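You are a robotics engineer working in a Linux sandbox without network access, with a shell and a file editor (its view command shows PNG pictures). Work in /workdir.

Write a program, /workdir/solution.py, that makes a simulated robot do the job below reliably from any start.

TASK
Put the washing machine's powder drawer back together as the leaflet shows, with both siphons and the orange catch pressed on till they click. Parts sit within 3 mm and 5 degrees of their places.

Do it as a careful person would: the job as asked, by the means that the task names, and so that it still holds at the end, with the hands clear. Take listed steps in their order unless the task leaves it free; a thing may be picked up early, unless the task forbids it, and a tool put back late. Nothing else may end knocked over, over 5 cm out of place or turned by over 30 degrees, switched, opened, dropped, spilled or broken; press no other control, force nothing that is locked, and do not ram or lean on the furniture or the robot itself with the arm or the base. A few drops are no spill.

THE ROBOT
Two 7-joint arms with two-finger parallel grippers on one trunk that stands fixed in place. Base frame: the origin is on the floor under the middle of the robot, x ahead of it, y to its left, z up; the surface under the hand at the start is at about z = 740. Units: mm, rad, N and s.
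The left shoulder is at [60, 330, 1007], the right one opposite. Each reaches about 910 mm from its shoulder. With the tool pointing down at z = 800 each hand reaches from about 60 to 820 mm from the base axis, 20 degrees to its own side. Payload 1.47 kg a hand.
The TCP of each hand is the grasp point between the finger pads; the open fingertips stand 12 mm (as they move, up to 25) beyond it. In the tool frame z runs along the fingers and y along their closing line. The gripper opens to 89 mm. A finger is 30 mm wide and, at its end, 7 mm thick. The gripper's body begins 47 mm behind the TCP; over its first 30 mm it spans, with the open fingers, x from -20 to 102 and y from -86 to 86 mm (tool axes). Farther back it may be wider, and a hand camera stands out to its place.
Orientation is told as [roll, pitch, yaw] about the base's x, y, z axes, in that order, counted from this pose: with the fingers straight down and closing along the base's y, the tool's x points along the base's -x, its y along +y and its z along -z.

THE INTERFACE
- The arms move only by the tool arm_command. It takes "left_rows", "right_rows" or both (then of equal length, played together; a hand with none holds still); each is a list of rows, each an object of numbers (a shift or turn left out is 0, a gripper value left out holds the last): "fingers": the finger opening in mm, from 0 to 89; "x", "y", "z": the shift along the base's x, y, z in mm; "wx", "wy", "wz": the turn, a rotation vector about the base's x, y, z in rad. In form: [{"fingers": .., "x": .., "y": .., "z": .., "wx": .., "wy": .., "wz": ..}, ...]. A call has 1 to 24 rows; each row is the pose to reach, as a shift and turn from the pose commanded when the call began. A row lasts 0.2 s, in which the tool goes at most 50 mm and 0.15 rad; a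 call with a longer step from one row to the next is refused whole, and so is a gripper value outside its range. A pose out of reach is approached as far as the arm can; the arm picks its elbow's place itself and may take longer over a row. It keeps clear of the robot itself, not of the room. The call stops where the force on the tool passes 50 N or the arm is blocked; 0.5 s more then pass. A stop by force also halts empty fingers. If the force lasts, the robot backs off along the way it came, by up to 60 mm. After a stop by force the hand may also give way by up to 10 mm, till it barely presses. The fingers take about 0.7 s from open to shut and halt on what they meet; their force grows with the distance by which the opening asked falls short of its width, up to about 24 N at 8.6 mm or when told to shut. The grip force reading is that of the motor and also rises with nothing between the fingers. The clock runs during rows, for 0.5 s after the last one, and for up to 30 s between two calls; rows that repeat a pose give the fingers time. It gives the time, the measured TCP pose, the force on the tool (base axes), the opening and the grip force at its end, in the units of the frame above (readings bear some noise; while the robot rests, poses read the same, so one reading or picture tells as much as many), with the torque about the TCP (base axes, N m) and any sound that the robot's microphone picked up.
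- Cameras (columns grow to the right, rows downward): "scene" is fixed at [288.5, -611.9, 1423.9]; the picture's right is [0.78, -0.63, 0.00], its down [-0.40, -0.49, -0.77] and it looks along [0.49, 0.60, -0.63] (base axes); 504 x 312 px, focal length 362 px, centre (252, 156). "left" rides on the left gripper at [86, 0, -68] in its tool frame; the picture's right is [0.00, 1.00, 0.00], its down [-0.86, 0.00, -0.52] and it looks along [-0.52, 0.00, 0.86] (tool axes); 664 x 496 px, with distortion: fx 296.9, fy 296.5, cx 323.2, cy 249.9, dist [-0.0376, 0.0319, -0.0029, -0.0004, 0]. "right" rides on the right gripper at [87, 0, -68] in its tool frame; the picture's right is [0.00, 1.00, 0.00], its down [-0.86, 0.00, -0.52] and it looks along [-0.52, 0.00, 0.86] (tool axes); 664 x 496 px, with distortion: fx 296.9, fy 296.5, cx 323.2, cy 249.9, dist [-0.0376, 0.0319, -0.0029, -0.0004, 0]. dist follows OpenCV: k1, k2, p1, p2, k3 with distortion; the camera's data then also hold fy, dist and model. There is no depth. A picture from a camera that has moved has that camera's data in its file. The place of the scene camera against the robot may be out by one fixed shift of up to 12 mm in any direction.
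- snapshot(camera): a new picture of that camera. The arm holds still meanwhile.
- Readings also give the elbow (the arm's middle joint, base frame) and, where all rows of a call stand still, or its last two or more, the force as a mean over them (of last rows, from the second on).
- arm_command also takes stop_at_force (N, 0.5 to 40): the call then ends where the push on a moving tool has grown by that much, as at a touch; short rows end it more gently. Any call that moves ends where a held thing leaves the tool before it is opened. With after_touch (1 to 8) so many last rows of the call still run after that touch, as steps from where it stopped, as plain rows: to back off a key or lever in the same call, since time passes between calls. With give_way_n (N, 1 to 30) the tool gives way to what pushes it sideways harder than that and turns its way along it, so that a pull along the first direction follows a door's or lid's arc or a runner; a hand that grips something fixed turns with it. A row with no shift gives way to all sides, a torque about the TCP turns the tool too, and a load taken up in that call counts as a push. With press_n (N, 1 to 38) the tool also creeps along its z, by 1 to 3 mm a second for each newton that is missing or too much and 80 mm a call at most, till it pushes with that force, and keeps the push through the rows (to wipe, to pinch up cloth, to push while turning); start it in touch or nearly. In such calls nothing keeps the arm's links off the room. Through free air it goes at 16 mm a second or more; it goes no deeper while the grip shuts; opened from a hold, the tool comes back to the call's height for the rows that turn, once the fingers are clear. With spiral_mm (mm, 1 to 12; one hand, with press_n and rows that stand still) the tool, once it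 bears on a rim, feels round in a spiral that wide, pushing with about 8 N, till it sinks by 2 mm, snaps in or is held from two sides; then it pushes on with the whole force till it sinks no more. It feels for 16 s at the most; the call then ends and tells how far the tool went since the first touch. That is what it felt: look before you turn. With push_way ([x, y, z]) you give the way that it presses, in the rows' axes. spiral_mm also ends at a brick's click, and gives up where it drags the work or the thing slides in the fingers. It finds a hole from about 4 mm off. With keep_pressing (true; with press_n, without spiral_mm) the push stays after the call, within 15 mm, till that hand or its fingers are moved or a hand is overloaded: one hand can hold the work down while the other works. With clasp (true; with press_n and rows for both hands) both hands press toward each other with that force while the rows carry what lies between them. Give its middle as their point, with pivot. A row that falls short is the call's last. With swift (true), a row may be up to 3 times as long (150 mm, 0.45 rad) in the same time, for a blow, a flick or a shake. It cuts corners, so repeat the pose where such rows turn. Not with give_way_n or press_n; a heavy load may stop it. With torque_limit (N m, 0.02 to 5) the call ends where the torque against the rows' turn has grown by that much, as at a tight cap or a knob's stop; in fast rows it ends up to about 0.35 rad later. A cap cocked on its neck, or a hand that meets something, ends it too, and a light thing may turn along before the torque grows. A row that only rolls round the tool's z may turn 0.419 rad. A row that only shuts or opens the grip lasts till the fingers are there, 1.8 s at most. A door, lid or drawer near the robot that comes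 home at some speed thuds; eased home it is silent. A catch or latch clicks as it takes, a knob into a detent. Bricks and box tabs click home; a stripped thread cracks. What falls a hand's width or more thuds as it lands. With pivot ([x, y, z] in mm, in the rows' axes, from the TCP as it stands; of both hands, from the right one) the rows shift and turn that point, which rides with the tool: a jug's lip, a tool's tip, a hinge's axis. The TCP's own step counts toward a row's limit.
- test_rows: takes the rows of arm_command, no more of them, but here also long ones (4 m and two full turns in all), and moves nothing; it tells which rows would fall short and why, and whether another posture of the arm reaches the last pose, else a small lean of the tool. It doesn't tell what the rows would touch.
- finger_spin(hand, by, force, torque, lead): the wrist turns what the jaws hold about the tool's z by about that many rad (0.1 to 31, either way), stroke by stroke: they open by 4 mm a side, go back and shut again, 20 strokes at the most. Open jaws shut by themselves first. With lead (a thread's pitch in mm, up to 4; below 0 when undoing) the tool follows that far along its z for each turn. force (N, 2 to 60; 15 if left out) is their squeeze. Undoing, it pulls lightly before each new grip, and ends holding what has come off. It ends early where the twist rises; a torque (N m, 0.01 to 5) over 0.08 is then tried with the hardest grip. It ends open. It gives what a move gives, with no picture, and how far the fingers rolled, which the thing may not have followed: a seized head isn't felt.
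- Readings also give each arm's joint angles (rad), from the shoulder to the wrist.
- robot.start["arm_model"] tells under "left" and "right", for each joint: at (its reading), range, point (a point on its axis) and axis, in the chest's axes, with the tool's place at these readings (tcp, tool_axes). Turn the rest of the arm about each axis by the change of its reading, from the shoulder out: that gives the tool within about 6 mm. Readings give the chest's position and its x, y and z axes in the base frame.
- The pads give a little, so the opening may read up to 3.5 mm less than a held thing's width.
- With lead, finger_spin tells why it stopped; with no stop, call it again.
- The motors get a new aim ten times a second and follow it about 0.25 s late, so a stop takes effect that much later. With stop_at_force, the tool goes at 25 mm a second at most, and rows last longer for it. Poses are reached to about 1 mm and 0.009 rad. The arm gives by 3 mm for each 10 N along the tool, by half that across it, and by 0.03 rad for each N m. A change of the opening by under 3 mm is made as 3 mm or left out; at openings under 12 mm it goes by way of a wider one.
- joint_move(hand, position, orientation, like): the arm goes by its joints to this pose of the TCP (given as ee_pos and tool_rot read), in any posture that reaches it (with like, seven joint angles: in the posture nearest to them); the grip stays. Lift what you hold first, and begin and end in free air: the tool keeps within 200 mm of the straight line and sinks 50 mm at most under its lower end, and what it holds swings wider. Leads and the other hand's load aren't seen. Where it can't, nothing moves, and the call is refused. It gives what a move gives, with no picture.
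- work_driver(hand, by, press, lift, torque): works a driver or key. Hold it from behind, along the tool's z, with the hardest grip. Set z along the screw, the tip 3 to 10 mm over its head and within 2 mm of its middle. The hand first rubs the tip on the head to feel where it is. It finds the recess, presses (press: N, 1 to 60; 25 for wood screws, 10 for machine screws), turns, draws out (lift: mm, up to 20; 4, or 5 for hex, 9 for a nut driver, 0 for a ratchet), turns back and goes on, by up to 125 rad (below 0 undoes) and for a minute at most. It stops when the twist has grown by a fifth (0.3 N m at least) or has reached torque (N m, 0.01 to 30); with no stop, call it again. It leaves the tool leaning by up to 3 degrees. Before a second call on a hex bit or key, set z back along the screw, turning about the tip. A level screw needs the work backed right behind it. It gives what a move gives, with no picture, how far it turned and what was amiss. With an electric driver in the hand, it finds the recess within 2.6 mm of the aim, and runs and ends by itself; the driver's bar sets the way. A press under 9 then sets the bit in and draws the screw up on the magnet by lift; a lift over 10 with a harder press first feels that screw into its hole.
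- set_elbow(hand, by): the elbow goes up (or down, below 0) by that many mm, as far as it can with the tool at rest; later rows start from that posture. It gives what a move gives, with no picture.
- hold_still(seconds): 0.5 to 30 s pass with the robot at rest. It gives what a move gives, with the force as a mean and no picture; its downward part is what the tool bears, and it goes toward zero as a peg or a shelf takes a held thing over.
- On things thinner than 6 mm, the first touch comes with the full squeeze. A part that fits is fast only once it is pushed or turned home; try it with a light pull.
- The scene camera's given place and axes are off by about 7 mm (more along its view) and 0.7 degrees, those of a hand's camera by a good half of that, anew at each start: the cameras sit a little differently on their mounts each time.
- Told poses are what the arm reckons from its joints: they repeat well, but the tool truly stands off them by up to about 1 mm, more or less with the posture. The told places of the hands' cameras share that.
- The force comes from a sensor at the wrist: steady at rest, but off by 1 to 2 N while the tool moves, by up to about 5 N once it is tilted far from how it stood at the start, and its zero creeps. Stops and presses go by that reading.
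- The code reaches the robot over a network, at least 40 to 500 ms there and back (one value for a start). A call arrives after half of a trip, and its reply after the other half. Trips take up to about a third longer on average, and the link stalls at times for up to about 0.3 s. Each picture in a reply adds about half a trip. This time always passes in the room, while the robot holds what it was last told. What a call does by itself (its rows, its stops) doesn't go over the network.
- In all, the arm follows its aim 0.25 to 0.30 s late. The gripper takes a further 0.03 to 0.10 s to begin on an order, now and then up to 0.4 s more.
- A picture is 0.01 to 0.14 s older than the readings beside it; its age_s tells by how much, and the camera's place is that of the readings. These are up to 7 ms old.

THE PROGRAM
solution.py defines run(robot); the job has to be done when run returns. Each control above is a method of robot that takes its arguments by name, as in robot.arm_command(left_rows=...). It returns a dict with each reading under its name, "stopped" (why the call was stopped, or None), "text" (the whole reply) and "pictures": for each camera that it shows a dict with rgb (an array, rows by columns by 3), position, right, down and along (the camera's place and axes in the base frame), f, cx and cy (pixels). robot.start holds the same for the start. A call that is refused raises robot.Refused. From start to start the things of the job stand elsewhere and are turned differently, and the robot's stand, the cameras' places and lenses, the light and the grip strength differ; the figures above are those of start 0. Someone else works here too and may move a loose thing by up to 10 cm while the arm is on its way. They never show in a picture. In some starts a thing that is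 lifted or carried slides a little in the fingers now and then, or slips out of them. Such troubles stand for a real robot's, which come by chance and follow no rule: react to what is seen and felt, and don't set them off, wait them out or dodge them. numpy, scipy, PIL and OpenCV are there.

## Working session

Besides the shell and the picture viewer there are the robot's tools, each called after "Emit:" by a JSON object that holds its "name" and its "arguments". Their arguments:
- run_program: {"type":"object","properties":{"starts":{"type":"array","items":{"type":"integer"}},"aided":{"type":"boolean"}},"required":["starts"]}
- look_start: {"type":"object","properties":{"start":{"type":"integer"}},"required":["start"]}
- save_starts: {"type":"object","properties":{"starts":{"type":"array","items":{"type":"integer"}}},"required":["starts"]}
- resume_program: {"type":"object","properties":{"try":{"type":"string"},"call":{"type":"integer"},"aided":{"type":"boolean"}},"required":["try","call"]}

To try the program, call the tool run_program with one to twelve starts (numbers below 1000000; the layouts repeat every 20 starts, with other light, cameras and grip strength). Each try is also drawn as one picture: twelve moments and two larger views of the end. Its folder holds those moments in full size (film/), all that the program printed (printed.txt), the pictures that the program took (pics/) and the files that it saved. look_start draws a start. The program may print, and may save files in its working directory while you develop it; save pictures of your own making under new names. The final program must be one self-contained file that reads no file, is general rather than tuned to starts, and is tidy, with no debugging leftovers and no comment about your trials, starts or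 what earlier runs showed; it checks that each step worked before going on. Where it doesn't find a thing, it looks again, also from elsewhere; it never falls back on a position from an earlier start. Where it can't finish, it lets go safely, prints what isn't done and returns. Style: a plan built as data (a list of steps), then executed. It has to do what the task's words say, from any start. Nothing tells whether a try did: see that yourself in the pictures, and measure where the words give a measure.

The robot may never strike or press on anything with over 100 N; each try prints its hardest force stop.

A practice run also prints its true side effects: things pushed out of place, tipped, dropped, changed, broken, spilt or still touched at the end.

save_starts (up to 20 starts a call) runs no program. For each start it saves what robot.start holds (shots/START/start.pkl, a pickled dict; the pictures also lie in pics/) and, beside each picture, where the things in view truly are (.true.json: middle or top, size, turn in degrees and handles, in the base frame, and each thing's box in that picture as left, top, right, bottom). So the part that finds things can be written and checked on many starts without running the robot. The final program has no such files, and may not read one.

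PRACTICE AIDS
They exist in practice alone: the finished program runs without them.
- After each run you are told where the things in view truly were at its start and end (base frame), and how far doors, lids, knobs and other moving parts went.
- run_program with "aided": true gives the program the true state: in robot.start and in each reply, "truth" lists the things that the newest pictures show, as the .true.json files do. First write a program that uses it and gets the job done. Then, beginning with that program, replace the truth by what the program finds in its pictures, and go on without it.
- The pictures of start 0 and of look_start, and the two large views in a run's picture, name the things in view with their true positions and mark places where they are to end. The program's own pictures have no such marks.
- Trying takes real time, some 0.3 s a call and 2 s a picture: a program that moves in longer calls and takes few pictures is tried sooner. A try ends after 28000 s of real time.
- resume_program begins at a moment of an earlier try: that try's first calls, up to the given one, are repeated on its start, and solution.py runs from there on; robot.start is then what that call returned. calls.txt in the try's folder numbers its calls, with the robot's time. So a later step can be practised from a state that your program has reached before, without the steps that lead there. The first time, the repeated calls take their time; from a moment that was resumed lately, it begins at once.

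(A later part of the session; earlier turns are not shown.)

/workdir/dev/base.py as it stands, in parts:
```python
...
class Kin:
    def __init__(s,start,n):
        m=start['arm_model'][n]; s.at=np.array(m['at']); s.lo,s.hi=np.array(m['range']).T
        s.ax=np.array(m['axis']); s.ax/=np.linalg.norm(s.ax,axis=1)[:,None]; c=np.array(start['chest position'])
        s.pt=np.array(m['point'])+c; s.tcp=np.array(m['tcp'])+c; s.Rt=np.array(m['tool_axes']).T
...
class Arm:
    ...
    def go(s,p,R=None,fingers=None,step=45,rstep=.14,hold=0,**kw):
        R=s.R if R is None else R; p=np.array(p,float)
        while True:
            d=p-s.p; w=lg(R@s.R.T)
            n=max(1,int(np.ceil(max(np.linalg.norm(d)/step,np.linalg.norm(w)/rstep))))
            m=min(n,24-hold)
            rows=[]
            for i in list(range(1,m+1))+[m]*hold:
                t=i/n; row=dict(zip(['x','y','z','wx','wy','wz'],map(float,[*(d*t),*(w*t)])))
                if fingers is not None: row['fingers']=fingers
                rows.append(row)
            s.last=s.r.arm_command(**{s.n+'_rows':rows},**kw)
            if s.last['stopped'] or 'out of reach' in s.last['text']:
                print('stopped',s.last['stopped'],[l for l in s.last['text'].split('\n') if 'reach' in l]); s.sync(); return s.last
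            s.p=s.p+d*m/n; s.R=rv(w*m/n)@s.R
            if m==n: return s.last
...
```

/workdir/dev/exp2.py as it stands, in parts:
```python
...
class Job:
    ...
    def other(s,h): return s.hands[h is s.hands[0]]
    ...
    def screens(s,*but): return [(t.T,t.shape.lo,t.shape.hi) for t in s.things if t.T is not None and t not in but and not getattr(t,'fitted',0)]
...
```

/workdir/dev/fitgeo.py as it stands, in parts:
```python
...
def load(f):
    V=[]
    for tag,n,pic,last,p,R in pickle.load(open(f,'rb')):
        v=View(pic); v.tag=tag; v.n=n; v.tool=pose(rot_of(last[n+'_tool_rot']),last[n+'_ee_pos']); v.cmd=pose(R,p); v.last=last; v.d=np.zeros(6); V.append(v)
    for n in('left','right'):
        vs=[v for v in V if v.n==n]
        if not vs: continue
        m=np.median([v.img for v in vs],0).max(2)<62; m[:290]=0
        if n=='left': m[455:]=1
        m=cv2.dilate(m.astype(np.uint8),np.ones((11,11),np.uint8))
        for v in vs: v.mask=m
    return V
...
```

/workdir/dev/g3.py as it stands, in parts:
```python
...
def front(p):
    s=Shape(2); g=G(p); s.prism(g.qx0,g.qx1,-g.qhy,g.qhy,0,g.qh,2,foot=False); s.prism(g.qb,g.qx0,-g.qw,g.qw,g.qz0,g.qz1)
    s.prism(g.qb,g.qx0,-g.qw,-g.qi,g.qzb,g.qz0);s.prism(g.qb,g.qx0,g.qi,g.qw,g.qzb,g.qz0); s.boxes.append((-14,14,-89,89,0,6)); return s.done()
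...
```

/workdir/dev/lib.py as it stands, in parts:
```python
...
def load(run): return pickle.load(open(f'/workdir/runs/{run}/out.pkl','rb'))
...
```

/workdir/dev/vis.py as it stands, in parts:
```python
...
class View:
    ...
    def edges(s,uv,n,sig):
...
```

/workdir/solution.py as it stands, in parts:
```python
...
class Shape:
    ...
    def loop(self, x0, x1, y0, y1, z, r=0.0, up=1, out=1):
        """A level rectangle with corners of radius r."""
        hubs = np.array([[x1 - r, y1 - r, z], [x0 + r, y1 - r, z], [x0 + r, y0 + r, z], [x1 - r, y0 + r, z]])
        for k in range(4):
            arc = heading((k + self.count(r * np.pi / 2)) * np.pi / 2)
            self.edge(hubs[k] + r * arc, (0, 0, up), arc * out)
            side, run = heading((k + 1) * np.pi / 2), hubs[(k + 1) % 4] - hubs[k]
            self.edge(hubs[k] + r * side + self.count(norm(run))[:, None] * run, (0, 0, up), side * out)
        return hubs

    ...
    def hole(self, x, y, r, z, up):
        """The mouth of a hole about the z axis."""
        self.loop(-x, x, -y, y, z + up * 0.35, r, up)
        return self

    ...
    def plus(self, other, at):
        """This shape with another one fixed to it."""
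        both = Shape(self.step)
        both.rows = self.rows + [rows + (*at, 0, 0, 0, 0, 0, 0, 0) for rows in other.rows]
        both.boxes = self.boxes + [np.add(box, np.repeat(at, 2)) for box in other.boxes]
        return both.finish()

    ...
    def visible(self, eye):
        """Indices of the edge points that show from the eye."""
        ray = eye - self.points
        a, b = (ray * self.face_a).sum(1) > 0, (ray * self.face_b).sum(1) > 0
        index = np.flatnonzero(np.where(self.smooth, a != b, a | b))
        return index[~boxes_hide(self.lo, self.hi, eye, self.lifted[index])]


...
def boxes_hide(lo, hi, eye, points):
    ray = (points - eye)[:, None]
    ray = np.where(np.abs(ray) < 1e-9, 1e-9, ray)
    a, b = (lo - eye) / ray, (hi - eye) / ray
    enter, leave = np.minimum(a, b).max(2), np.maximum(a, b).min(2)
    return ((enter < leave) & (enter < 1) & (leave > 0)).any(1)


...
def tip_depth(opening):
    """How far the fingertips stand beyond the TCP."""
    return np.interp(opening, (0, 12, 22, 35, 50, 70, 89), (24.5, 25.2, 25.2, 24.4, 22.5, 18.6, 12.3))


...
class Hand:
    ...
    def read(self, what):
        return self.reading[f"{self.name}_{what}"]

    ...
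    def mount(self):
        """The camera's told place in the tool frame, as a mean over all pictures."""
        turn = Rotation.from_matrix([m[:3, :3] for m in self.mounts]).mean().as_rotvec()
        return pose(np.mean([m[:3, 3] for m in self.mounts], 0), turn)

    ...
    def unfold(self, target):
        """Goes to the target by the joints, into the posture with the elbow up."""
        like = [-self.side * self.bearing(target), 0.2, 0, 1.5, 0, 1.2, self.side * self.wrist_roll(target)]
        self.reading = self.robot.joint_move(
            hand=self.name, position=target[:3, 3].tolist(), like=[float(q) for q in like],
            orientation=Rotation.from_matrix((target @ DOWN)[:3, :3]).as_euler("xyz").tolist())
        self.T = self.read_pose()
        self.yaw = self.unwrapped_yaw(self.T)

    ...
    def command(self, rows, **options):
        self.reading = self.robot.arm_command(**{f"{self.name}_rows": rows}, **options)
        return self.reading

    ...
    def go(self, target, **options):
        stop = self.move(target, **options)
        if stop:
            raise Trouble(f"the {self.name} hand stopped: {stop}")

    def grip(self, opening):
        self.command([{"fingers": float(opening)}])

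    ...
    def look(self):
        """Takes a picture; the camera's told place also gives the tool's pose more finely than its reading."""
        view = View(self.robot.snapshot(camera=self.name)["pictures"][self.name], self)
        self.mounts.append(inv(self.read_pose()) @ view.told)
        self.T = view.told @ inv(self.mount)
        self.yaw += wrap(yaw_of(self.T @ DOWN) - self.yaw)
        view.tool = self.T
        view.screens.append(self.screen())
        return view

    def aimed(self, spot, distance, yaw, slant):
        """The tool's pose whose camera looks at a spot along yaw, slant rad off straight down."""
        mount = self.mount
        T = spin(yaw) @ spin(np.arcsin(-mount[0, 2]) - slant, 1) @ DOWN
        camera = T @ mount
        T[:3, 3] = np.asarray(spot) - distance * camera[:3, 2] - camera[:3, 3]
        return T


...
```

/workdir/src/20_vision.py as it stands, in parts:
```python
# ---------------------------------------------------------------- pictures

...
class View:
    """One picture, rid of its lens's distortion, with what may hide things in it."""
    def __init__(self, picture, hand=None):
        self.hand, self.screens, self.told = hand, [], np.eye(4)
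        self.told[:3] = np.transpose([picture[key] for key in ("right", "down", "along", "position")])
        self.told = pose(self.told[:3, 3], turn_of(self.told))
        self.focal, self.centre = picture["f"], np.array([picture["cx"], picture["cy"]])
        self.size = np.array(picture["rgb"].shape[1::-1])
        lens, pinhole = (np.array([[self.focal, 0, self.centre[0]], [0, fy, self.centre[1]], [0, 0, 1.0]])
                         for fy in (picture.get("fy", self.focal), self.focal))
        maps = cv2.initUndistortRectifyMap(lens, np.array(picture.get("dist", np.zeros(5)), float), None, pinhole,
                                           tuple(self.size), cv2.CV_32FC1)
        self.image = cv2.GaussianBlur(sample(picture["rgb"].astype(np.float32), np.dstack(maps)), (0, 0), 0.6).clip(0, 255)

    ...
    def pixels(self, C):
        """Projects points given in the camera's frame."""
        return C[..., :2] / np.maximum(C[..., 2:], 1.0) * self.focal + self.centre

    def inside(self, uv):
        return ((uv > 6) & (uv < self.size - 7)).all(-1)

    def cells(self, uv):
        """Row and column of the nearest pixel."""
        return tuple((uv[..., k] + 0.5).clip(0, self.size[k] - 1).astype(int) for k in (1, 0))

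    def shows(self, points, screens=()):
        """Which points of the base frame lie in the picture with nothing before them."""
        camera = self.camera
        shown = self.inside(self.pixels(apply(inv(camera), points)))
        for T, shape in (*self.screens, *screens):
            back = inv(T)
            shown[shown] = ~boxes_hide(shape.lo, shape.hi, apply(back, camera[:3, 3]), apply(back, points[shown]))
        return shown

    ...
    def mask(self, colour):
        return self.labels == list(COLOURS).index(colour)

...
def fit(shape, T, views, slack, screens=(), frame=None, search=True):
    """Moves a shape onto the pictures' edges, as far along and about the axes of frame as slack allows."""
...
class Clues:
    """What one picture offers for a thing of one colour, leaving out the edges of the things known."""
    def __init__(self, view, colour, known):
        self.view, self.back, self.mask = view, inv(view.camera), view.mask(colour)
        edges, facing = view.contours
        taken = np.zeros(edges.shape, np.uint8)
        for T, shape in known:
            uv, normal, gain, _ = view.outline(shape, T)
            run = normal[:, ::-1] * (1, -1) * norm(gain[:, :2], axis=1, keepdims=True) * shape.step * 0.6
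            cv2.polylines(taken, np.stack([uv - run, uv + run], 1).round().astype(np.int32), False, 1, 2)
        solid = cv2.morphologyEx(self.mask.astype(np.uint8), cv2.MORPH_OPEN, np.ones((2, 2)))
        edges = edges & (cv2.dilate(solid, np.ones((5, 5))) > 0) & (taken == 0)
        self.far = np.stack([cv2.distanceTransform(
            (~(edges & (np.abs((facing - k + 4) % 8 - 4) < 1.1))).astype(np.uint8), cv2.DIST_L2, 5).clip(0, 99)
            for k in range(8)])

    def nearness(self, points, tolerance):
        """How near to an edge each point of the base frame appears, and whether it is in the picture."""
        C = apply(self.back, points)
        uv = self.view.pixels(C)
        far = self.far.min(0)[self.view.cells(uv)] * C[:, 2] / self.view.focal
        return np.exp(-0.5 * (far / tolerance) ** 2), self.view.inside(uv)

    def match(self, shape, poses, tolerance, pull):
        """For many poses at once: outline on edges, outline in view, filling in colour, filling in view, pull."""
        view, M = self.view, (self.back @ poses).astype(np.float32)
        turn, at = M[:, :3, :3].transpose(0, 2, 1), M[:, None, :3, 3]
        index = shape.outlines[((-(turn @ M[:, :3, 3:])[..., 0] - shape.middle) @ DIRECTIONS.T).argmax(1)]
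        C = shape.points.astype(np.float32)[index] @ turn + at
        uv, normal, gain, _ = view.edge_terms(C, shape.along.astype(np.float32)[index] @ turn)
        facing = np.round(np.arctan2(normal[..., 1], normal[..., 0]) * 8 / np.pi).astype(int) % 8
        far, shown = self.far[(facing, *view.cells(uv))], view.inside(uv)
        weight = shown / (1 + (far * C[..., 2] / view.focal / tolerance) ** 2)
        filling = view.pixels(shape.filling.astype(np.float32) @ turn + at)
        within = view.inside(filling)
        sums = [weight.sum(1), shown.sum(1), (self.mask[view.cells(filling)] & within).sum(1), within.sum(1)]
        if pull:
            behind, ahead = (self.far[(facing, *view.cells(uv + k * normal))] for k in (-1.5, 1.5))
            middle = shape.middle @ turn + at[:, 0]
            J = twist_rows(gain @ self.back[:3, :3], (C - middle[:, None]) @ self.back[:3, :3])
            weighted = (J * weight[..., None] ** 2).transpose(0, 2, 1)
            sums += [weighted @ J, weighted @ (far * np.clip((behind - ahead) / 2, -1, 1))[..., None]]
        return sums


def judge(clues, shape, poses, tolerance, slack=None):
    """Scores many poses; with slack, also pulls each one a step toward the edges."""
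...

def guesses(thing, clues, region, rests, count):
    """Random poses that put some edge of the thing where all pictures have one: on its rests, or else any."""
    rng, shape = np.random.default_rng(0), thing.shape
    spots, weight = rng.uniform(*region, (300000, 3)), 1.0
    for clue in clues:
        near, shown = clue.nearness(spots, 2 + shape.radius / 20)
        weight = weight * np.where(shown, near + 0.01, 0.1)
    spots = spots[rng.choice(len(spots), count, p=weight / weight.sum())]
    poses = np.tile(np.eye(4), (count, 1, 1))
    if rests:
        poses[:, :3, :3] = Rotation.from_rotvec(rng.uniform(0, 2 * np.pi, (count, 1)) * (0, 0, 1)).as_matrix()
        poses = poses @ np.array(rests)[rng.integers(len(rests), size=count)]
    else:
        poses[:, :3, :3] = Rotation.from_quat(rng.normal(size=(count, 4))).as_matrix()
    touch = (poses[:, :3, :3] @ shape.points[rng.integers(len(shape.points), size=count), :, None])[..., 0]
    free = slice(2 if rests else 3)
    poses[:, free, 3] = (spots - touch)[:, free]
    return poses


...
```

```bash
cd /workdir && cat > src/10_geometry.py <<'E'
"""Puts a washing machine's powder drawer back together.

Every thing is a model of boxes and edges. Its pose comes from laying those edges on the pictures of
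the hand cameras, and its boxes tell where fingers fit. The plan at the end of the file lists the steps.
"""
from dataclasses import dataclass, field
from functools import cache, cached_property, partial
from itertools import product

import cv2
import numpy as np
from scipy.spatial import cKDTree
from scipy.spatial.transform import Rotation

# ---------------------------------------------------------------- rigid poses (4 x 4, mm), single or stacked

TABLE_Z = 740.0
TRAY_Z = TABLE_Z + 4
inv = np.linalg.inv
norm = np.linalg.norm


def pose(at=(0, 0, 0), turn=(0, 0, 0)):
    at, turn = np.broadcast_arrays(np.asarray(at, float), np.asarray(turn, float))
    T = np.tile(np.eye(4), (*at.shape[:-1], 1, 1))
    T[..., :3, :3] = Rotation.from_rotvec(turn.reshape(-1, 3).copy()).as_matrix().reshape(*at.shape, 3)
    T[..., :3, 3] = at
    return T


def shift(x=0.0, y=0.0, z=0.0):
    return pose(np.stack(np.broadcast_arrays(x, y, z), -1))


def spin(angle, axis=2):
    return pose(turn=np.multiply.outer(angle, np.eye(3)[axis]))


def apply(T, points):
    """Points (n x 3) under each of the poses, or one point under one pose."""
    moved_points = np.atleast_2d(points) @ np.swapaxes(T[..., :3, :3], -1, -2) + T[..., None, :3, 3]
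    return moved_points if np.ndim(points) > 1 else moved_points[..., 0, :]


def turn_of(T):
    return Rotation.from_matrix(T[..., :3, :3]).as_rotvec()


def yaw_of(T):
    return np.arctan2(T[..., 1, 0] - T[..., 0, 1], T[..., 0, 0] + T[..., 1, 1])


def lean_of(T):
    return np.arccos(np.clip(T[..., 2, 2], -1, 1))


def wrap(angle):
    return (angle + np.pi) % (2 * np.pi) - np.pi


def unit(vector):
    return vector / (norm(vector, axis=-1, keepdims=True) + 1e-9)


def heading(angle):
    return np.stack([np.cos(angle), np.sin(angle), np.zeros_like(angle)], -1)


def facing(z, x, at=(0, 0, 0)):
    """The pose whose z axis runs along z, with its x axis as near to x as can be."""
    z, x = np.broadcast_arrays(unit(z), x)
    y, T = unit(np.cross(z, x)), pose(np.zeros(z.shape) + at)
    T[..., :3, :3] = np.stack([np.cross(y, z), y, z], -1)
    return T


def turns(count):
    return np.arange(count) * 2 * np.pi / count


DOWN = spin(np.pi, 1)  # the tool pointing straight down
DIRECTIONS = np.array([np.sqrt(1 - z * z) * heading(2.39996 * k) + (0, 0, z)
                       for k, z in enumerate(np.linspace(-0.99, 0.99, 120))])

# ---------------------------------------------------------------- solids and shapes


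class Solid:
    """Boxes (x0, x1, y0, y1, z0, z1) along the axes of one frame."""

    def __init__(self, boxes):
        self.lo, self.hi = np.array(boxes, float).reshape(-1, 3, 2).transpose(2, 0, 1)
        self.centres, self.halves = (self.lo + self.hi) / 2, (self.hi - self.lo) / 2
        self.corners = np.concatenate([np.where(c, self.lo, self.hi) for c in np.ndindex(2, 2, 2)])
        self.bounds = np.array([np.where(c, self.lo.min(0), self.hi.max(0)) for c in np.ndindex(2, 2, 2)])
        self.middle, self.radius = self.bounds.mean(0), norm(np.ptp(self.bounds, axis=0)) / 2

    @cached_property
    def hull(self):
        return Solid(np.transpose([self.lo.min(0), self.hi.max(0)]))

    def lowest(self, poses):
        return (poses[..., 2, :3] @ self.corners.T).min(-1) + poses[..., 2, 3]

    def contains(self, points):
        return ((self.lo <= points[:, None]) & (points[:, None] <= self.hi)).all(2).any(1)

    def hides(self, eye, points):
        ray = (points - eye)[:, None]
        ray = np.where(np.abs(ray) < 1e-9, 1e-9, ray)
        a, b = (self.lo - eye) / ray, (self.hi - eye) / ray
        enter, leave = np.minimum(a, b).max(2), np.maximum(a, b).min(2)
        return ((enter < leave) & (enter < 1) & (leave > 0)).any(1)

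    def gaps(self, other, poses):
        """The gap to another solid at each of its poses in this one's frame; below 0 they overlap."""
        gaps = norm(apply(poses, other.middle) - self.middle, axis=1) - self.radius - other.radius
        for fixed in (self.hull, self):
            near = np.flatnonzero(gaps < 30)
            for chunk in np.array_split(near, len(near) // 200 + 1):
                gaps[chunk] = fixed.separations(other, poses[chunk])
        return gaps

    def separations(self, other, poses):
        turn = poses[:, :3, :3]
        axes = np.swapaxes(turn, 1, 2)
        crossed = np.cross(np.eye(3)[:, None], axes[:, None]).reshape(-1, 9, 3)
        crossed = np.where(norm(crossed, axis=2, keepdims=True) > 0.01, unit(crossed), (0, 0, 1))
        axes = np.concatenate([np.broadcast_to(np.eye(3), axes.shape), axes, crossed], 1)
        between = (axes @ np.swapaxes(apply(poses, other.centres), 1, 2))[..., None] - (axes @ self.centres.T)[:, :, None]
        reach = (np.abs(axes @ turn) @ other.halves.T)[..., None] + (np.abs(axes) @ self.halves.T)[:, :, None]
        return (np.abs(between) - reach).max(1).min((1, 2))


class Sketch:
    """Collects the boxes of a thing and points along its edges, step mm apart."""

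    def __init__(self, step):
        self.step, self.rows, self.boxes = step, [], []

    def fractions(self, length):
        n = int(length / self.step + 0.63)
        return (np.arange(n) + 0.5) / max(n, 1)

    def edge(self, points, face_a, face_b, smooth=False):
        faces = [np.broadcast_to(f, points.shape) for f in (face_a, face_b)]
        self.rows.append(np.hstack([points, *faces, np.tile((smooth, self.step), (len(points), 1))]))

    def loop(self, x0, x1, y0, y1, z, r=0.0, up=1, out=1):
        """A level rectangle with corners of radius r."""
        hubs = np.array([[x1 - r, y1 - r, z], [x0 + r, y1 - r, z], [x0 + r, y0 + r, z], [x1 - r, y0 + r, z]])
        for k in range(4):
            arc = heading((k + self.fractions(r * np.pi / 2)) * np.pi / 2)
            self.edge(hubs[k] + r * arc, (0, 0, up), arc * out)
            side, run = heading((k + 1) * np.pi / 2), hubs[(k + 1) % 4] - hubs[k]
            self.edge(hubs[k] + r * side + self.fractions(norm(run))[:, None] * run, (0, 0, up), side * out)
        return hubs

    def ring(self, x, y, r, z):
        self.loop(x - r, x + r, y - r, y + r, z, r)
        return self

    def hole(self, x, y, r, z, up):
        """The mouth of a hole about the z axis."""
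        self.loop(-x, x, -y, y, z + up * 0.35, r, up)
        return self

    def block(self, x0, x1, y0, y1, z0, z1, r=0.0, wall=0.0, floor=0.0, foot=True):
        """An upright prism; with a wall thickness, a frame; with a floor too, an open tub."""
        hubs = self.loop(x0, x1, y0, y1, z1, r)
        if foot:
            self.loop(x0, x1, y0, y1, z0, r, up=-1)
        facets = 8 if r else 1
        drop = self.fractions(z1 - z0)[:, None] * (0, 0, z0 - z1)
        for k in range(4 * facets):
            a, mid, b = heading((k + np.array([0, 0.5, 1])) * np.pi / 2 / facets)
            self.edge(hubs[k // facets] + r * mid + drop, a, b, r > 0)
        if wall:
            self.loop(x0 + wall, x1 - wall, y0 + wall, y1 - wall, z1, max(r - wall, 0), out=-1)
            xa, xb, ya, yb = x0 + 0.3 * r, x1 - 0.3 * r, y0 + 0.3 * r, y1 - 0.3 * r
            self.boxes += [(x0, x0 + wall, ya, yb, z0, z1), (x1 - wall, x1, ya, yb, z0, z1),
                           (xa, xb, y0, y0 + wall, z0, z1), (xa, xb, y1 - wall, y1, z0, z1)]
            self.boxes += [(xa, xb, ya, yb, z0, z0 + floor)] if floor else []
        else:
            insets = ((0.03, 0.76), (0.3, 0.3), (0.76, 0.03)) if r else ((0, 0),)
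            self.boxes += [(x0 + a * r, x1 - a * r, y0 + b * r, y1 - b * r, z0, z1) for a, b in insets]
        return self

    def rod(self, x, y, r, z0, z1, foot=True):
        return self.block(x - r, x + r, y - r, y + r, z0, z1, r, foot=foot)

    def shape(self):
        return Shape(self.boxes, np.vstack(self.rows))


class Shape(Solid):
    """A solid with the edges that a camera sees of it: none that lie inside it or flush between two boxes."""

    def __init__(self, boxes, rows):
        super().__init__(boxes)
        self.boxes, self.rows = np.array(boxes), rows
        P, a, b = rows[:, :3], rows[:, 3:6], rows[:, 6:9]
        past_a, past_b, past_both = (self.contains(P + 0.3 * d) for d in (a - b, b - a, a + b))
        real = np.where(past_both, past_a != past_b, past_a == past_b)
        outward = np.where((past_both & past_a)[:, None], b - a, np.where((past_both & past_b)[:, None], a - b, a + b))
        self.points, self.lifted, self.face_a, self.face_b = P[real], (P + 0.25 * outward)[real], a[real], b[real]
        self.along, self.smooth, self.spacing = unit(np.cross(a, b))[real], rows[real, 9] > 0, rows[real, 10]

    def plus(self, other, at):
        """This shape with another one fixed to it."""
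        return Shape(np.vstack([self.boxes, other.boxes + np.repeat(at, 2)]),
                     np.vstack([self.rows, other.rows + np.pad(at, (0, 8))]))

    def visible(self, eye):
        """Indices of the edge points that show from the eye."""
        ray = eye - self.points
        a, b = (ray * self.face_a).sum(1) > 0, (ray * self.face_b).sum(1) > 0
        index = np.flatnonzero(np.where(self.smooth, a != b, a | b))
        return index[~self.hides(eye, self.lifted[index])]

    @cached_property
    def filling(self):
        """Points spread through the inside."""
        rng, volume = np.random.default_rng(0), self.halves.prod(1)
        box = rng.choice(len(volume), 24, p=volume / volume.sum())
        return self.centres[box] + self.halves[box] * rng.uniform(-0.8, 0.8, (24, 3))

    @cached_property
    def outlines(self):
        """For each of DIRECTIONS, edge points spread evenly over the outline seen from there."""
        table = []
        for direction in DIRECTIONS:
            index = self.visible(self.middle + (300 + 2 * self.radius) * direction)
            run = np.cumsum(self.spacing[index] * norm(np.cross(self.along[index], direction), axis=1))
            table.append(index[np.searchsorted(run, (np.arange(40) + 0.5) / 40 * run[-1])])
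        return np.array(table)


LANE_Y = 31.75


def drawer_shape():
    """The origin is under the middle of its body; x runs toward the rail for the front."""
    s = Sketch(4).block(-124.8, 124.8, -64.75, 64.75, 0, 49.7, r=5, wall=2.5, floor=2.5, foot=False)
    s.block(-99, 122.3, -1.4, 1.4, 2.5, 49.8, foot=False)
    s.boxes.append((63, 66, -62, -1.4, 0, 25))
    s.step = 2.5
    s.block(-124.9, -99, -11.9, 11.9, 44.8, 49.8, foot=False)
    s.loop(-115.85, -108.15, -5.85, 5.85, 58.1)
    s.boxes.append((-116, -108, -6, 6, 49.8, 58))
    s.block(124.8, 129.1, -29.8, 29.8, 8, 49.8, foot=False).block(129.2, 133.3, -40, 40, 8, 47.3)
    for x, side in ((-5, 1), (-30, -1)):
        for lane_edge, (x0, x1) in product(((1.4, 6.1), (57.5, 62.25)), ((2.5, 5.8), (-5.8, -2.5))):
            s.block(x + x0, x + x1, *sorted(np.multiply(lane_edge, side)), 2.5, 42.3, foot=False)
    for x in (-60, 40):
        s.step = 3
        s.ring(x, LANE_Y, 15, 4).rod(x, LANE_Y, 11.5, 2.5, 8, foot=False)
        s.step = 1.5
        s.rod(x, LANE_Y, 4.05, 8, 40.1, foot=False).ring(x, LANE_Y, 2.9, 40.1)
    return s.shape()


def plate_shape(notch=0.0):
    s = Sketch(1.5).block(-2.05, 2.05, -29.5, 29.5, 0.4 + notch, 43.8)
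    if notch:
        s.block(-2.05, 2.05, -29.5, -12, 0.4, 0.4 + notch).block(-2.05, 2.05, 12, 29.5, 0.4, 0.4 + notch)
    return s.block(-1.9, 1.9, -11.3, 11.3, 43.8, 61.4, foot=False).shape()


def siphon_shape():
    return Sketch(1.5).rod(0, 0, 10.5, 0.3, 37.5).ring(0, 0, 10.6, 34).hole(5.2, 5.2, 5.2, 0.25, -1).shape()


def insert_shape():
    s = Sketch(2).block(-27.45, 27.45, -29.2, 29.2, 0.9, 39.7, r=4.3, wall=2.45, floor=2.45)
    s.block(-2, 2, -26.75, 26.75, 3.35, 39.7, foot=False)
    return s.block(-2, 2, -12.4, 12.4, 39.7, 63.1, foot=False).shape()


def lid_shape():
    s = Sketch(2).block(-54.9, 54.9, -31.5, 31.5, 8, 10.8).rod(0, 0, 14.5, 10.8, 24).hole(11, 11, 11, 24, 1)
    return s.block(-53.3, 53.3, -28.85, 28.85, 0, 8).shape()


def catch_shape():
    return Sketch(1.2).block(-10.05, 10.05, -12, 12, 0, 13.5).hole(5.5, 7.5, 0, 0, -1).shape()


def front_shape():
    s = Sketch(2.5).block(-1.7, 10, -84.7, 84.7, 1.8, 70.8, r=1.5).block(-10.35, -1.7, -46, 46, 49, 54.6)
    return s.block(-10.35, -1.7, -46, -30.9, 2.7, 49).block(-10.35, -1.7, 30.9, 46, 2.7, 49).shape()


def tray_shape(half_depth, holders):
    s = Sketch(5).block(-120, 120, -half_depth, half_depth, 0, 11, r=12, wall=2.7, floor=4)
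    s.step = 2.5
    for x, y, half_x, half_y, top in holders:
        s.block(x - half_x, x + half_x, y - half_y, y + half_y, 4, top, wall=2)
    return s.shape()


def tip_depth(opening):
    """How far the fingertips stand beyond the TCP."""
    return np.interp(opening, (0, 12, 22, 35, 50, 70, 89), (24.5, 25.2, 25.2, 24.4, 22.5, 18.6, 12.3))


def finger_boxes(opening, margin=0.0):
    tip, y = tip_depth(opening), opening / 2
    links = [(15, y, y + 7.5, tip - 18, tip), (15, y, y + 12.5, tip - 40, tip - 18),
             (19, y - 1, y + 23, tip - 56, tip - 37), (19, min(y, 10), y + 42, -60, tip - 54)]
    boxes = [(-x, x, *sorted((side * y0, side * y1)), z0, z1) for x, y0, y1, z0, z1 in links for side in (-1, 1)]
    return np.array(boxes + [(-21, 38, -86, 86, -77, -47)]) + np.tile((-margin, margin), 3)


@cache
def gripper(opening):
    """The fingers, the gripper's body, its camera and the wrist, in the tool frame."""
    body = [(-38, 38, -86, 86, -110, -77), (30, 112, -24, 24, -115, -47), (-50, 50, -60, 60, -290, -110)]
    return Solid(np.vstack([finger_boxes(opening), body]))


FOREARM = Solid([(-52, 52, -52, 52, -52, 350)])

E
python3 - <<'E'
p='/workdir/src/20_vision.py'; s=open(p).read()
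s=s.replace('''        for T, shape in (*self.screens, *screens):
            back = inv(T)
            shown[shown] = ~boxes_hide(shape.lo, shape.hi, apply(back, camera[:3, 3]), apply(back, points[shown]))
''','''        for T, solid in (*self.screens, *screens):
            back = inv(T)
            shown[shown] = ~solid.hides(apply(back, camera[:3, 3]), apply(back, points[shown]))
''')
s=s.replace("edges, facing = view.contours","edges, bearing = view.contours").replace("(~(edges & (np.abs((facing - k + 4)","(~(edges & (np.abs((bearing - k + 4)")
s=s.replace("facing = np.round(np.arctan2","bearing = np.round(np.arctan2").replace("self.far[(facing,","self.far[(bearing,")
s=s.replace("* shape.step * 0.6","* np.median(shape.spacing) * 0.6")
s=s.replace('''        self.told = pose(self.told[:3, 3], turn_of(self.told))
''','''        self.told = pose(self.told[:3, 3], turn_of(self.told))
''')
a=s.index("def guesses(")
s=s[:a]+'''def guesses(shape, clues, region, rests, count):
    """Random poses that put some edge of the shape where all pictures have one: on its rests, or else any."""
    rng = np.random.default_rng(0)
    spots, weight = rng.uniform(*region, (200000, 3)), 1.0
    for clue in clues:
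        near, shown = clue.nearness(spots, 2 + shape.radius / 20)
        weight = weight * np.where(shown, near + 0.01, 0.1)
    spots = spots[rng.choice(len(spots), count, p=weight / weight.sum())]
    if rests is None:
        poses, free = pose(turn=Rotation.from_quat(rng.normal(size=(count, 4))).as_rotvec()), slice(3)
    else:
        poses, free = spin(rng.uniform(0, 2 * np.pi, count)) @ rests[rng.integers(len(rests), size=count)], slice(2)
    touch = (poses[:, :3, :3] @ shape.points[rng.integers(len(shape.points), size=count), :, None])[..., 0]
    poses[:, free, 3] = (spots - touch)[:, free]
    return poses


def find(thing, views, region, known, rests, tumbled=False):
    """The likeliest pose of a thing in a region, among the known things: on one of its rests or, if tumbled, anyhow."""
    shape, clues = thing.shape, [Clues(view, thing.colour, known) for view in views]
    poses, reach = guesses(shape, clues, region, rests, 20000), 2 + shape.radius / 8
    slack = np.array((4, 4, 4, 0.2, 0.2, 0.2) if tumbled else (4, 4, 2, 0.005, 0.005, 0.1))
    if tumbled:
        poses = np.concatenate([poses, guesses(shape, clues, region, None, 60000)])
    rounds = [(1.0, 2500), (1.0, 2000), (0.7, 1200), (0.7, 800), (0.5, 500), (0.5, 400), (0.3, 300), (0.2, 200)]
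    for number, (share, keep) in enumerate(rounds):
        score, poses = judge(clues, shape, poses, max(reach * share, 1.2), slack if number else None)
        if tumbled and number > 2:
            score *= footing(shape, poses, known, 2 + reach * share)
        poses = poses[np.argsort(-score)[:keep]]
    finalists = []
    for T in poses:
        if len(finalists) < 4 and all(thing.apart(T, other) > 3 + shape.radius / 10 for other in finalists):
            finalists.append(T)
    finalists += [T for T in finalists[0] @ thing.mistaken_for if tumbled or abs(T[2, 2] - finalists[0][2, 2]) < 0.1]
    return max((refit(thing, T, views, np.minimum(slack, (2, 2, 2, 0.04, 0.04, 0.04)), known, tumbled)
                for T in finalists), key=evidence)


def clearance(solid, poses, known):
    """The gap between a solid, at each of its poses, and the table or the nearest of the known things."""
    return np.min([solid.lowest(poses) - TABLE_Z, *(other.gaps(solid, inv(T) @ poses) for T, other in known)], 0)


def footing(shape, poses, known, tolerance):
    """Near 1 for the poses in which a shape rests on something, less where it floats or sinks in."""
    return 1 / (1 + (clearance(shape, poses, known) / (2 * tolerance)) ** 4)


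def refit(thing, T, views, slack, known, tumbled=False):
    """A fit, marked down where the colour is wrong or a tumbled thing couldn't lie so."""
    sighting = fit(thing.shape, T, views, slack, known)
    filling, hits = apply(sighting.T, thing.shape.filling), []
    for view in views:
        shown = filling[view.shows(filling, known)]
        hits += list(view.mask(thing.colour)[view.cells(view.pixels(apply(inv(view.camera), shown)))])
    sighting.score *= min(1.0, 0.2 + 1.2 * np.mean(hits)) if hits else 0.5
    if tumbled:
        sighting.score *= footing(thing.shape, sighting.T[None], known, 3)[0]
    return sighting


def evidence(sighting):
    return (sighting.score - 0.3) * (np.sqrt(sighting.count) if sighting.score > 0.3 else 1)


'''
open(p,'w').write(s)
E
cat > src/40_parts.py <<'E'
# ---------------------------------------------------------------- the things, their places and how to hold them

# G is the tool's pose in the thing's frame; the fingers come with opening and close on width.
GRIP = np.dtype([("G", float, (4, 4)), ("width", float), ("opening", float), ("cost", float)])


@dataclass(eq=False)
class Thing:
    name: str
    shape: Shape
    colour: str
    symmetry: int = 1        # how many turns about its z leave it looking the same
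    pinches: tuple = ()      # boxes of it whose opposite faces can be squeezed, each as (axis, *box)
    leeways: tuple = (16, 8)  # how much wider than those the fingers may come
    stance: np.ndarray = field(default_factory=pose)  # how it stands on a level top
    T: np.ndarray = None     # its pose when last known
    lost: bool = True        # it is no longer thought to be there
    vague: bool = True       # it has yet to be seen from close by

    @property
    def centre(self):
        return apply(self.T, self.shape.middle)

    @cached_property
    def twins(self):
        return spin(turns(self.symmetry))

    def apart(self, T, other):
        """How far any corner is from its place in the other pose."""
        corners = self.shape.bounds
        return norm(apply(inv(other) @ T @ self.twins, corners) - corners, axis=2).max(1).min()

    @cached_property
    def mistaken_for(self):
        """The turns about its middle that leave its outer size much the same."""
        size, middle, flips = np.ptp(self.shape.bounds, axis=0), pose(self.shape.middle), [np.eye(4)]
        for flip in middle @ pose(turn=Rotation.create_group("O").as_rotvec()) @ inv(middle):
            if np.allclose(np.abs(flip[:3, :3]) @ size, size, rtol=0.22) and min(self.apart(flip, f) for f in flips) > 1:
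                flips.append(flip)
        return np.array(flips)[1:]

    def levelled(self, T):
        """The pose with one of the thing's axes made upright, where it nearly is."""
        axis = T[:3, np.abs(T[2, :3]).argmax()]
        turn, middle = np.cross(axis, (0, 0, np.sign(axis[2]))), pose(apply(T, self.shape.middle))
        return middle @ pose(turn=turn) @ inv(middle) @ T if norm(turn) < 0.05 else T

    @cached_property
    def grips(self):
        grips = np.array([grip for axis, *box in self.pinches for grip in self.grips_on(axis, box)], GRIP)
        grips = grips[by_value(grips["width"] + 3, lambda opening, k: self.shape.gaps(gripper(opening), grips["G"][k])) > 0.2]
        turned = np.tile(grips, self.symmetry if self.symmetry > 2 else 1)
        turned["G"] = (self.twins[:len(turned) // len(grips), None] @ grips["G"]).reshape(-1, 4, 4)
        return turned

    def grips_on(self, axis, box):
        """The fingers come from all round the closing axis, more or less deep and to one side."""
        lo, hi = np.reshape(box, (3, 2)).T
        width, middle, axes = hi[axis] - lo[axis], (lo + hi) / 2, np.eye(3)
        face = np.array(list(product(*([middle[k]] if k == axis else np.linspace(lo[k], hi[k], 15) for k in range(3)))))
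        for frame in facing(axes[(axis + 1) % 3], axes[(axis + 2) % 3], middle) @ spin(turns(24), 1):
            x, _, z = apply(inv(frame), face).T
            steps = int((x.max() + 6) / 9)
            for aside, bite in product(np.arange(-steps, steps + 1) * 9, (3.4, 5, 7, 9.5, 13, 17)):
                under = np.abs(x - aside) < 14
                tip = z[under].min() + bite
                touch = under & (z < tip)
                cost = (110 / bite + 20 / (1 + norm(face[touch].std(0))) + 0.5 * abs(x[touch].mean() - aside)
                        + 0.15 * norm(face[touch].mean(0) - self.shape.middle) + 0.1 * abs(aside))
                G = frame @ shift(aside, 0, tip - tip_depth(width))
                for turned, leeway in product((G, G * (-1, -1, 1, 1)), self.leeways):
                    yield turned, width, min(width + leeway, 89), cost + 60 / leeway


@dataclass(eq=False)
class Part(Thing):
    """Its origin is under its middle as it stands in the drawer, and its axes are the drawer's."""
    tray: Thing = None
    place: tuple = ()      # its origin in the drawer's frame
    entry: float = 50.0    # the height of its origin where it first meets the drawer
    lead: float = 0.0      # how far along x it keeps from its place till it is past there
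    lies_on: tuple = ()    # the axes about which it can be tipped onto a side
    stands: bool = True    # it can be left standing without a holder
    clicks: bool = False
    clicked: bool = False
    fitted: bool = False

    def rests(self, level, tipped):
        """Its poses on a level top: standing or, if tipped, on a side."""
        sides = [spin(side * np.pi / 2, axis) for axis in self.lies_on for side in (-1, 1)]
        poses = (np.reshape(sides, (-1, 1, 4, 4)) @ self.twins[:12]).reshape(-1, 4, 4) if tipped else np.eye(4)[None]
        poses = poses @ pose(-self.shape.middle)
        return shift(z=level - self.shape.lowest(poses) + 0.3) @ poses


def by_value(values, function):
    """Calls function(value, index) once for each different value, and gathers the results."""
    results = np.zeros(len(values))
    for value in np.unique(values):
        results[values == value] = function(value, values == value)
    return results


def make_drawer():
    walls = [(1, -110, 110, y - 1.25, y + 1.25, 30, 49.7) for y in (-63.5, 63.5)]
    return Thing("powder drawer", drawer_shape(), "grey", pinches=(*walls, (1, -85, 110, -1.4, 1.4, 30, 49.8)), leeways=(34,))


def make_trays():
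    return [Thing("blue tray", tray_shape(110, [(x, 45, 5.5, 33.2, 18) for x in (-70, 0)]), "pale blue"),
            Thing("teal tray", tray_shape(120, [(65, 0, 13.85, 88.9, 12)]), "teal")]


def make_bystanders():
    """The things that are only to be kept clear of, each with the room it is given."""
    leaflet = Thing("leaflet", Sketch(8).block(-210, 210, 0, 3, 0, 297).shape(), "grey", stance=spin(-0.47, 0))
    tub = Thing("tub", Sketch(6).block(-145, 145, -110, 110, 0, 90, r=15, wall=5, floor=4).shape(), "teal", 2)
    return {leaflet: Solid([(-235, 235, -20, 60, 0, 315)]), tub: Solid([(-165, 165, -130, 130, 0, 115)])}


def make_parts(blue_tray, teal_tray):
    """The parts in the leaflet's order."""
    plate = dict(symmetry=2, tray=blue_tray, lies_on=(1,), stands=False, pinches=(
        (0, -2, 2, -11, 11, 30, 61.4), (0, -2, 2, -29, 29, 8, 43.8), (1, -2, 2, -29.5, 29.5, 1, 43.5),
        (1, -2, 2, -11.3, 11.3, 45, 61), (2, -2, 2, 13, 29, 0.4, 43.8), (2, -2, 2, -29, -13, 0.4, 43.8)))
    siphon = dict(symmetry=24, tray=blue_tray, lies_on=(1,), entry=40, clicks=True, pinches=(
        (1, -1, 1, -10.5, 10.5, 0.3, 37.5), (2, -7, 7, -7, 7, 0.3, 37.5)))
    return [
        Part("lane divider", plate_shape(), "grey", place=(-5, LANE_Y, 4), **plate),
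        Part("liquid gate", plate_shape(notch=7.2), "blue", place=(-30, -LANE_Y, 4), **plate),
        Part("softener siphon", siphon_shape(), "blue", place=(40, LANE_Y, 8), **siphon),
        Part("bleach siphon", siphon_shape(), "green", place=(-60, LANE_Y, 8), **siphon),
        Part("dosing insert", insert_shape(), "green", 2, tray=teal_tray, place=(94, -LANE_Y, 4), lead=-2, lies_on=(0, 1),
             pinches=((0, -2, 2, -12, 12, 40, 63.1), (0, -27.45, 27.45, -24, 24, 1, 39.7),
                      (1, -23, 23, -29.2, 29.2, 1, 39.7), (1, -2, 2, -12.4, 12.4, 41, 63))),
        Part("softener lid", lid_shape(), "purple", 2, tray=teal_tray, place=(67, LANE_Y, 42.3),
             pinches=((0, -14.5, 14.5, -1, 1, 11, 24), (1, -1, 1, -14.5, 14.5, 11, 24), (1, -54, 54, -31.5, 31.5, 8, 10.8))),
        Part("release catch", catch_shape(), "orange", 2, tray=blue_tray, place=(-112, 0, 50), entry=58, lies_on=(0, 1),
             clicks=True, pinches=[(axis, -10.05, 10.05, -12, 12, 0, 13.5) for axis in range(3)]),
        Part("drawer front", front_shape(), "grey", tray=teal_tray, place=(135.7, 0, 1.5), lead=0.5, lies_on=(1,),
             stands=False, pinches=((0, -1.7, 10, -83, 83, 2, 70.8), (2, -1.7, 10, -83, 83, 1.8, 70.8))),
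    ]


E
cat > src/30_hand.py <<'E'
# ---------------------------------------------------------------- the hands


class Trouble(Exception):
    """Something did not go as it should."""


class Hand:
    """One arm with its gripper, its camera and what it holds."""

    def __init__(self, robot, name):
        self.robot, self.name, self.side = robot, name, 1 if name == "left" else -1
        self.reading, self.mount_error = robot.start, np.eye(4)
        self.load = self.grip = None
        self.T = self.read_pose()
        self.mounts = [inv(self.T) @ View(robot.start["pictures"][name]).told]
        joints = np.array(robot.start["arm_model"][name]["point"]) + robot.start["chest position"]
        self.shoulder = joints[0]
        self.upper_arm, self.forearm = norm(joints[3] - joints[0]), norm(joints[5] - joints[3])
        wrist = apply(inv(self.T), joints[5])
        self.wrist_back, self.wrist_aside = -wrist[2], norm(wrist[:2])
        self.yaw = self.unwrapped_yaw(self.T)

    def read(self, what):
        return self.reading[f"{self.name}_{what}"]

    def read_pose(self):
        return pose(self.read("ee_pos"), Rotation.from_euler("xyz", self.read("tool_rot")).as_rotvec()) @ DOWN

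    @property
    def opening(self):
        return self.read("width")

    @property
    def solid(self):
        return gripper(round(self.opening))

    @property
    def mount(self):
        """The camera's told place in the tool frame, as a mean over all pictures."""
        mounts = np.array(self.mounts)
        return pose(mounts[:, :3, 3].mean(0), Rotation.from_matrix(mounts[:, :3, :3]).mean().as_rotvec())

    # ---- the arm's posture at poses of the tool, taking the elbow to be up

    def wrist(self, T):
        along = T[..., :3, 2]
        behind = T[..., :3, 3] - self.wrist_back * along
        return behind + self.wrist_aside * unit(np.cross(along, np.cross(self.shoulder - behind, along)))

    def forearm_pose(self, T):
        wrist = self.wrist(T)
        span = norm(self.shoulder - wrist, axis=-1)
        cosine = (span ** 2 + self.forearm ** 2 - self.upper_arm ** 2) / (2 * span * self.forearm)
        return facing(self.shoulder - wrist, (0, 0, 1), wrist) @ spin(np.arccos(cosine.clip(-1, 1)), 1)

    def spare_reach(self, T):
        return self.upper_arm + self.forearm - norm(self.wrist(T) - self.shoulder, axis=-1)

    def bearing(self, T):
        out = T[..., :3, 3] - 0.5 * self.wrist_back * T[..., :3, 2] - self.shoulder
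        return np.arctan2(out[..., 1], out[..., 0])

    def wrist_roll(self, T):
        """The last joint's angle: 0 in the middle of its range, about pi at its stops."""
        return wrap(yaw_of(T @ DOWN) - self.bearing(T) - np.pi)

    def unwrapped_yaw(self, T):
        return self.bearing(T) + self.wrist_roll(T) + np.pi

    def strain(self, T, max_lean=1.1):
        """How awkward the poses are; infinite beyond the arm's range."""
        spare, lean = self.spare_reach(T), lean_of(T @ DOWN)
        roll = np.abs(self.wrist_roll(T)) + 0.7 * lean
        cost = (45 - spare).clip(0) + 3 * roll + 25 * (roll - 2.1).clip(0) + 25 * lean + 25 * lean ** 2
        return np.where((spare > 10) & (roll < 2.7) & (lean < max_lean), cost, np.inf)

    def raised(self, T, height):
        """The pose lifted to at least that height, and drawn in where it would be out of reach."""
        T = shift(z=max(height - T[2, 3], 0)) @ T
        return pose(unit(self.shoulder - self.wrist(T)) * (1, 1, 0) * 1.2 * max(6 - self.spare_reach(T), 0)) @ T

    def aimed(self, spot, distance, yaw, slant):
        """The tool's pose whose camera looks at a spot along yaw, slant rad off straight down."""
        mount = self.mount
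        T = spin(yaw) @ spin(np.arcsin(-mount[0, 2]) - slant, 1) @ DOWN
        camera = T @ mount
        T[..., :3, 3] = spot - np.asarray(distance)[..., None] * camera[..., :3, 2] - camera[..., :3, 3]
        return T

    # ---- moving

    def path(self, waypoints, step, turn_step, start=None):
        """Poses and yaws along straight lines through the waypoints, turning the way that the wrist allows."""
        T, yaw = (self.T, self.yaw) if start is None else (start, self.yaw)
        poses, yaws = [], []
        for goal in waypoints:
            nearest = yaw + wrap(yaw_of(goal @ DOWN) - yaw)
            goal_yaw = nearest if abs(nearest - yaw) < 0.1 else self.unwrapped_yaw(goal)
            lean, goal_lean = turn_of(T @ DOWN @ spin(-yaw)), turn_of(goal @ DOWN @ spin(-goal_yaw))
            way, turn = goal[:3, 3] - T[:3, 3], np.hypot(goal_yaw - yaw, norm(goal_lean - lean))
            n = int(max(norm(way) / step, turn / turn_step)) + 1
            t = np.arange(1, n + 1)[:, None] / n
            yaws.append(yaw + t[:, 0] * (goal_yaw - yaw))
            poses.append(pose(T[:3, 3] + t * way, lean + t * (goal_lean - lean)) @ spin(yaws[-1]) @ DOWN)
            T, yaw = goal, goal_yaw
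        return np.concatenate(poses), np.concatenate(yaws)

    def rows(self, poses):
        turned = [np.zeros(3)]
        for turn in turn_of(poses @ inv(self.T)):
            turned.append(min(turn, turn - 2 * np.pi * unit(turn), key=lambda r: norm(r - turned[-1])))
        table = np.hstack([poses[:, :3, 3] - self.T[:3, 3], turned[1:]])
        return [dict(zip(("x", "y", "z", "wx", "wy", "wz"), row)) for row in table.tolist()]

    def can_follow(self, waypoints):
        rows = self.rows(self.path(waypoints, 200, 0.6)[0][:24])
        return "fall short" not in self.robot.test_rows(**{f"{self.name}_rows": rows})["text"]

    def arrive(self, T, yaw):
        self.T, self.yaw = T, yaw + wrap(yaw_of(T @ DOWN) - yaw)
        if self.load:
            self.load.T = T @ inv(self.grip["G"])

    def command(self, rows, **options):
        self.reading = self.robot.arm_command(**{f"{self.name}_rows": rows}, **options)
        return self.reading

    def move(self, *waypoints, fingers=None, step=None, rest=0, **options):
        """Goes through the waypoints. Returns why it stopped short, or None."""
        poses, yaws = self.path(waypoints, step or (16 if self.load else 40), 0.1 if self.load else 0.13)
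        poses, yaws = (np.concatenate([a, a[-1:].repeat(rest, 0)]) for a in (poses, yaws))
        for leg in np.array_split(np.arange(len(poses)), (len(poses) + 23) // 24):
            rows = self.rows(poses[leg])
            if fingers is not None:
                rows[0]["fingers"] = float(fingers)
            reply = self.command(rows, **options)
            stop = reply["stopped"] or ("out of reach" if "out of reach" in reply["text"] else None)
            if stop or "press_n" in options:
                reached = self.read_pose()
                self.arrive(reached, yaws[leg][norm(poses[leg] - reached, axis=(1, 2)).argmin()])
            else:
                self.arrive(poses[leg[-1]], yaws[leg[-1]])
            self.check_load()
            if stop:
                return stop
        return None

    def go(self, *waypoints, **options):
        stop = self.move(*waypoints, **options)
        if stop:
            raise Trouble(f"the {self.name} hand stopped: {stop}")

    def check_load(self):
        if self.load and ("left the tool" in self.reading["text"] or self.opening < 0.4 * self.grip["width"]):
            load, self.load = self.load, None
            load.lost = True
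            raise Trouble(f"the {load.name} slipped out of the {self.name} hand")

    def unfold(self, target):
        """Goes to the target by the joints, into the posture with the elbow up."""
        like = [-self.side * self.bearing(target), 0.2, 0, 1.5, 0, 1.2, self.side * self.wrist_roll(target)]
        self.reading = self.robot.joint_move(
            hand=self.name, position=target[:3, 3].tolist(), like=[float(q) for q in like],
            orientation=Rotation.from_matrix((target @ DOWN)[:3, :3]).as_euler("xyz").tolist())
        self.arrive(self.read_pose(), self.unwrapped_yaw(target))

    def set_fingers(self, opening):
        self.command([{"fingers": float(opening)}])

    def close_on(self, thing, grip):
        self.set_fingers(0)
        if not grip["width"] - min(4.5, 0.6 * grip["width"]) < self.opening < grip["width"] + 2.5:
            self.set_fingers(grip["opening"])
            thing.lost = True
            raise Trouble(f"the {self.name} hand missed the {thing.name}")
        self.load, self.grip = thing, grip.copy()
        self.arrive(self.T, self.yaw)

    def let_go(self, back=50):
        self.load = None
        self.set_fingers(self.grip["opening"])
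        self.move(self.raised(self.T @ shift(z=-back), 0), step=10)

    def look(self):
        """Takes a picture; the camera's told place also gives the tool's pose more finely than its reading."""
        view = View(self.robot.snapshot(camera=self.name)["pictures"][self.name], self)
        self.mounts.append(inv(self.read_pose()) @ view.told)
        self.arrive(view.told @ inv(self.mount), self.yaw)
        view.screens.append((self.T, Solid(finger_boxes(self.opening, margin=0.7))))
        return view


E
cat > dev/t5.py <<'E'
exec(open('/workdir/dev/lib.py').read())
trays=make_trays(); parts=make_parts(*trays)
for p in [make_drawer()]+parts:
    t0=time.time(); g=p.grips; k=np.argsort(g['cost']+50*lean_of(g['G']@DOWN))[0]
    print(p.name,len(g),round(time.time()-t0,1),len(p.mistaken_for),'best',g[k]['cost'].round(1),g[k]['width'],apply(g[k]['G'],(0,0,tip_depth(g[k]['width']))),{w:int((g['width']==w).sum()) for w in np.unique(g['width']).tolist()})
E
python3 dev/t5.py
```

```text
powder drawer 4623 1.0 3 best 15.1 2.8 [21.5  0.  32.8] {2.5: 3299, 2.8: 1324}
lane divider 12336 0.4 3 best 12.9 4.0 [ 0.   0.  26.8] {4.0: 7488, 22.6: 672, 43.4: 1392, 59.0: 2784}
liquid gate 12336 0.4 3 best 12.9 4.0 [ 0.   0.  26.8] {4.0: 7488, 22.6: 672, 43.4: 1392, 59.0: 2784}
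softener siphon 96768 0.1 1 best 15.0 21.0 [-0.   0.  20.5] {21.0: 55296, 37.2: 41472}
bleach siphon 96768 0.1 1 best 15.0 21.0 [-0.   0.  20.5] {21.0: 55296, 37.2: 41472}
dosing insert 10048 0.3 11 best 12.1 54.9 [ 0.   0.  22.7] {4.0: 1160, 24.8: 632, 54.9: 4320, 58.4: 3936}
softener lid 5240 0.2 1 best 13.3 63.0 [ 0.   0.  -6.2] {29.0: 312, 63.0: 4928}
release catch 7104 0.1 3 best 12.3 20.1 [ 0.  -0.  -3.5] {13.5: 2784, 20.1: 2400, 24.0: 1920}
drawer front 14680 0.4 3 best 18.4 11.7 [ 4.15  0.   57.8 ] {11.7: 7824, 69.0: 6856}
```

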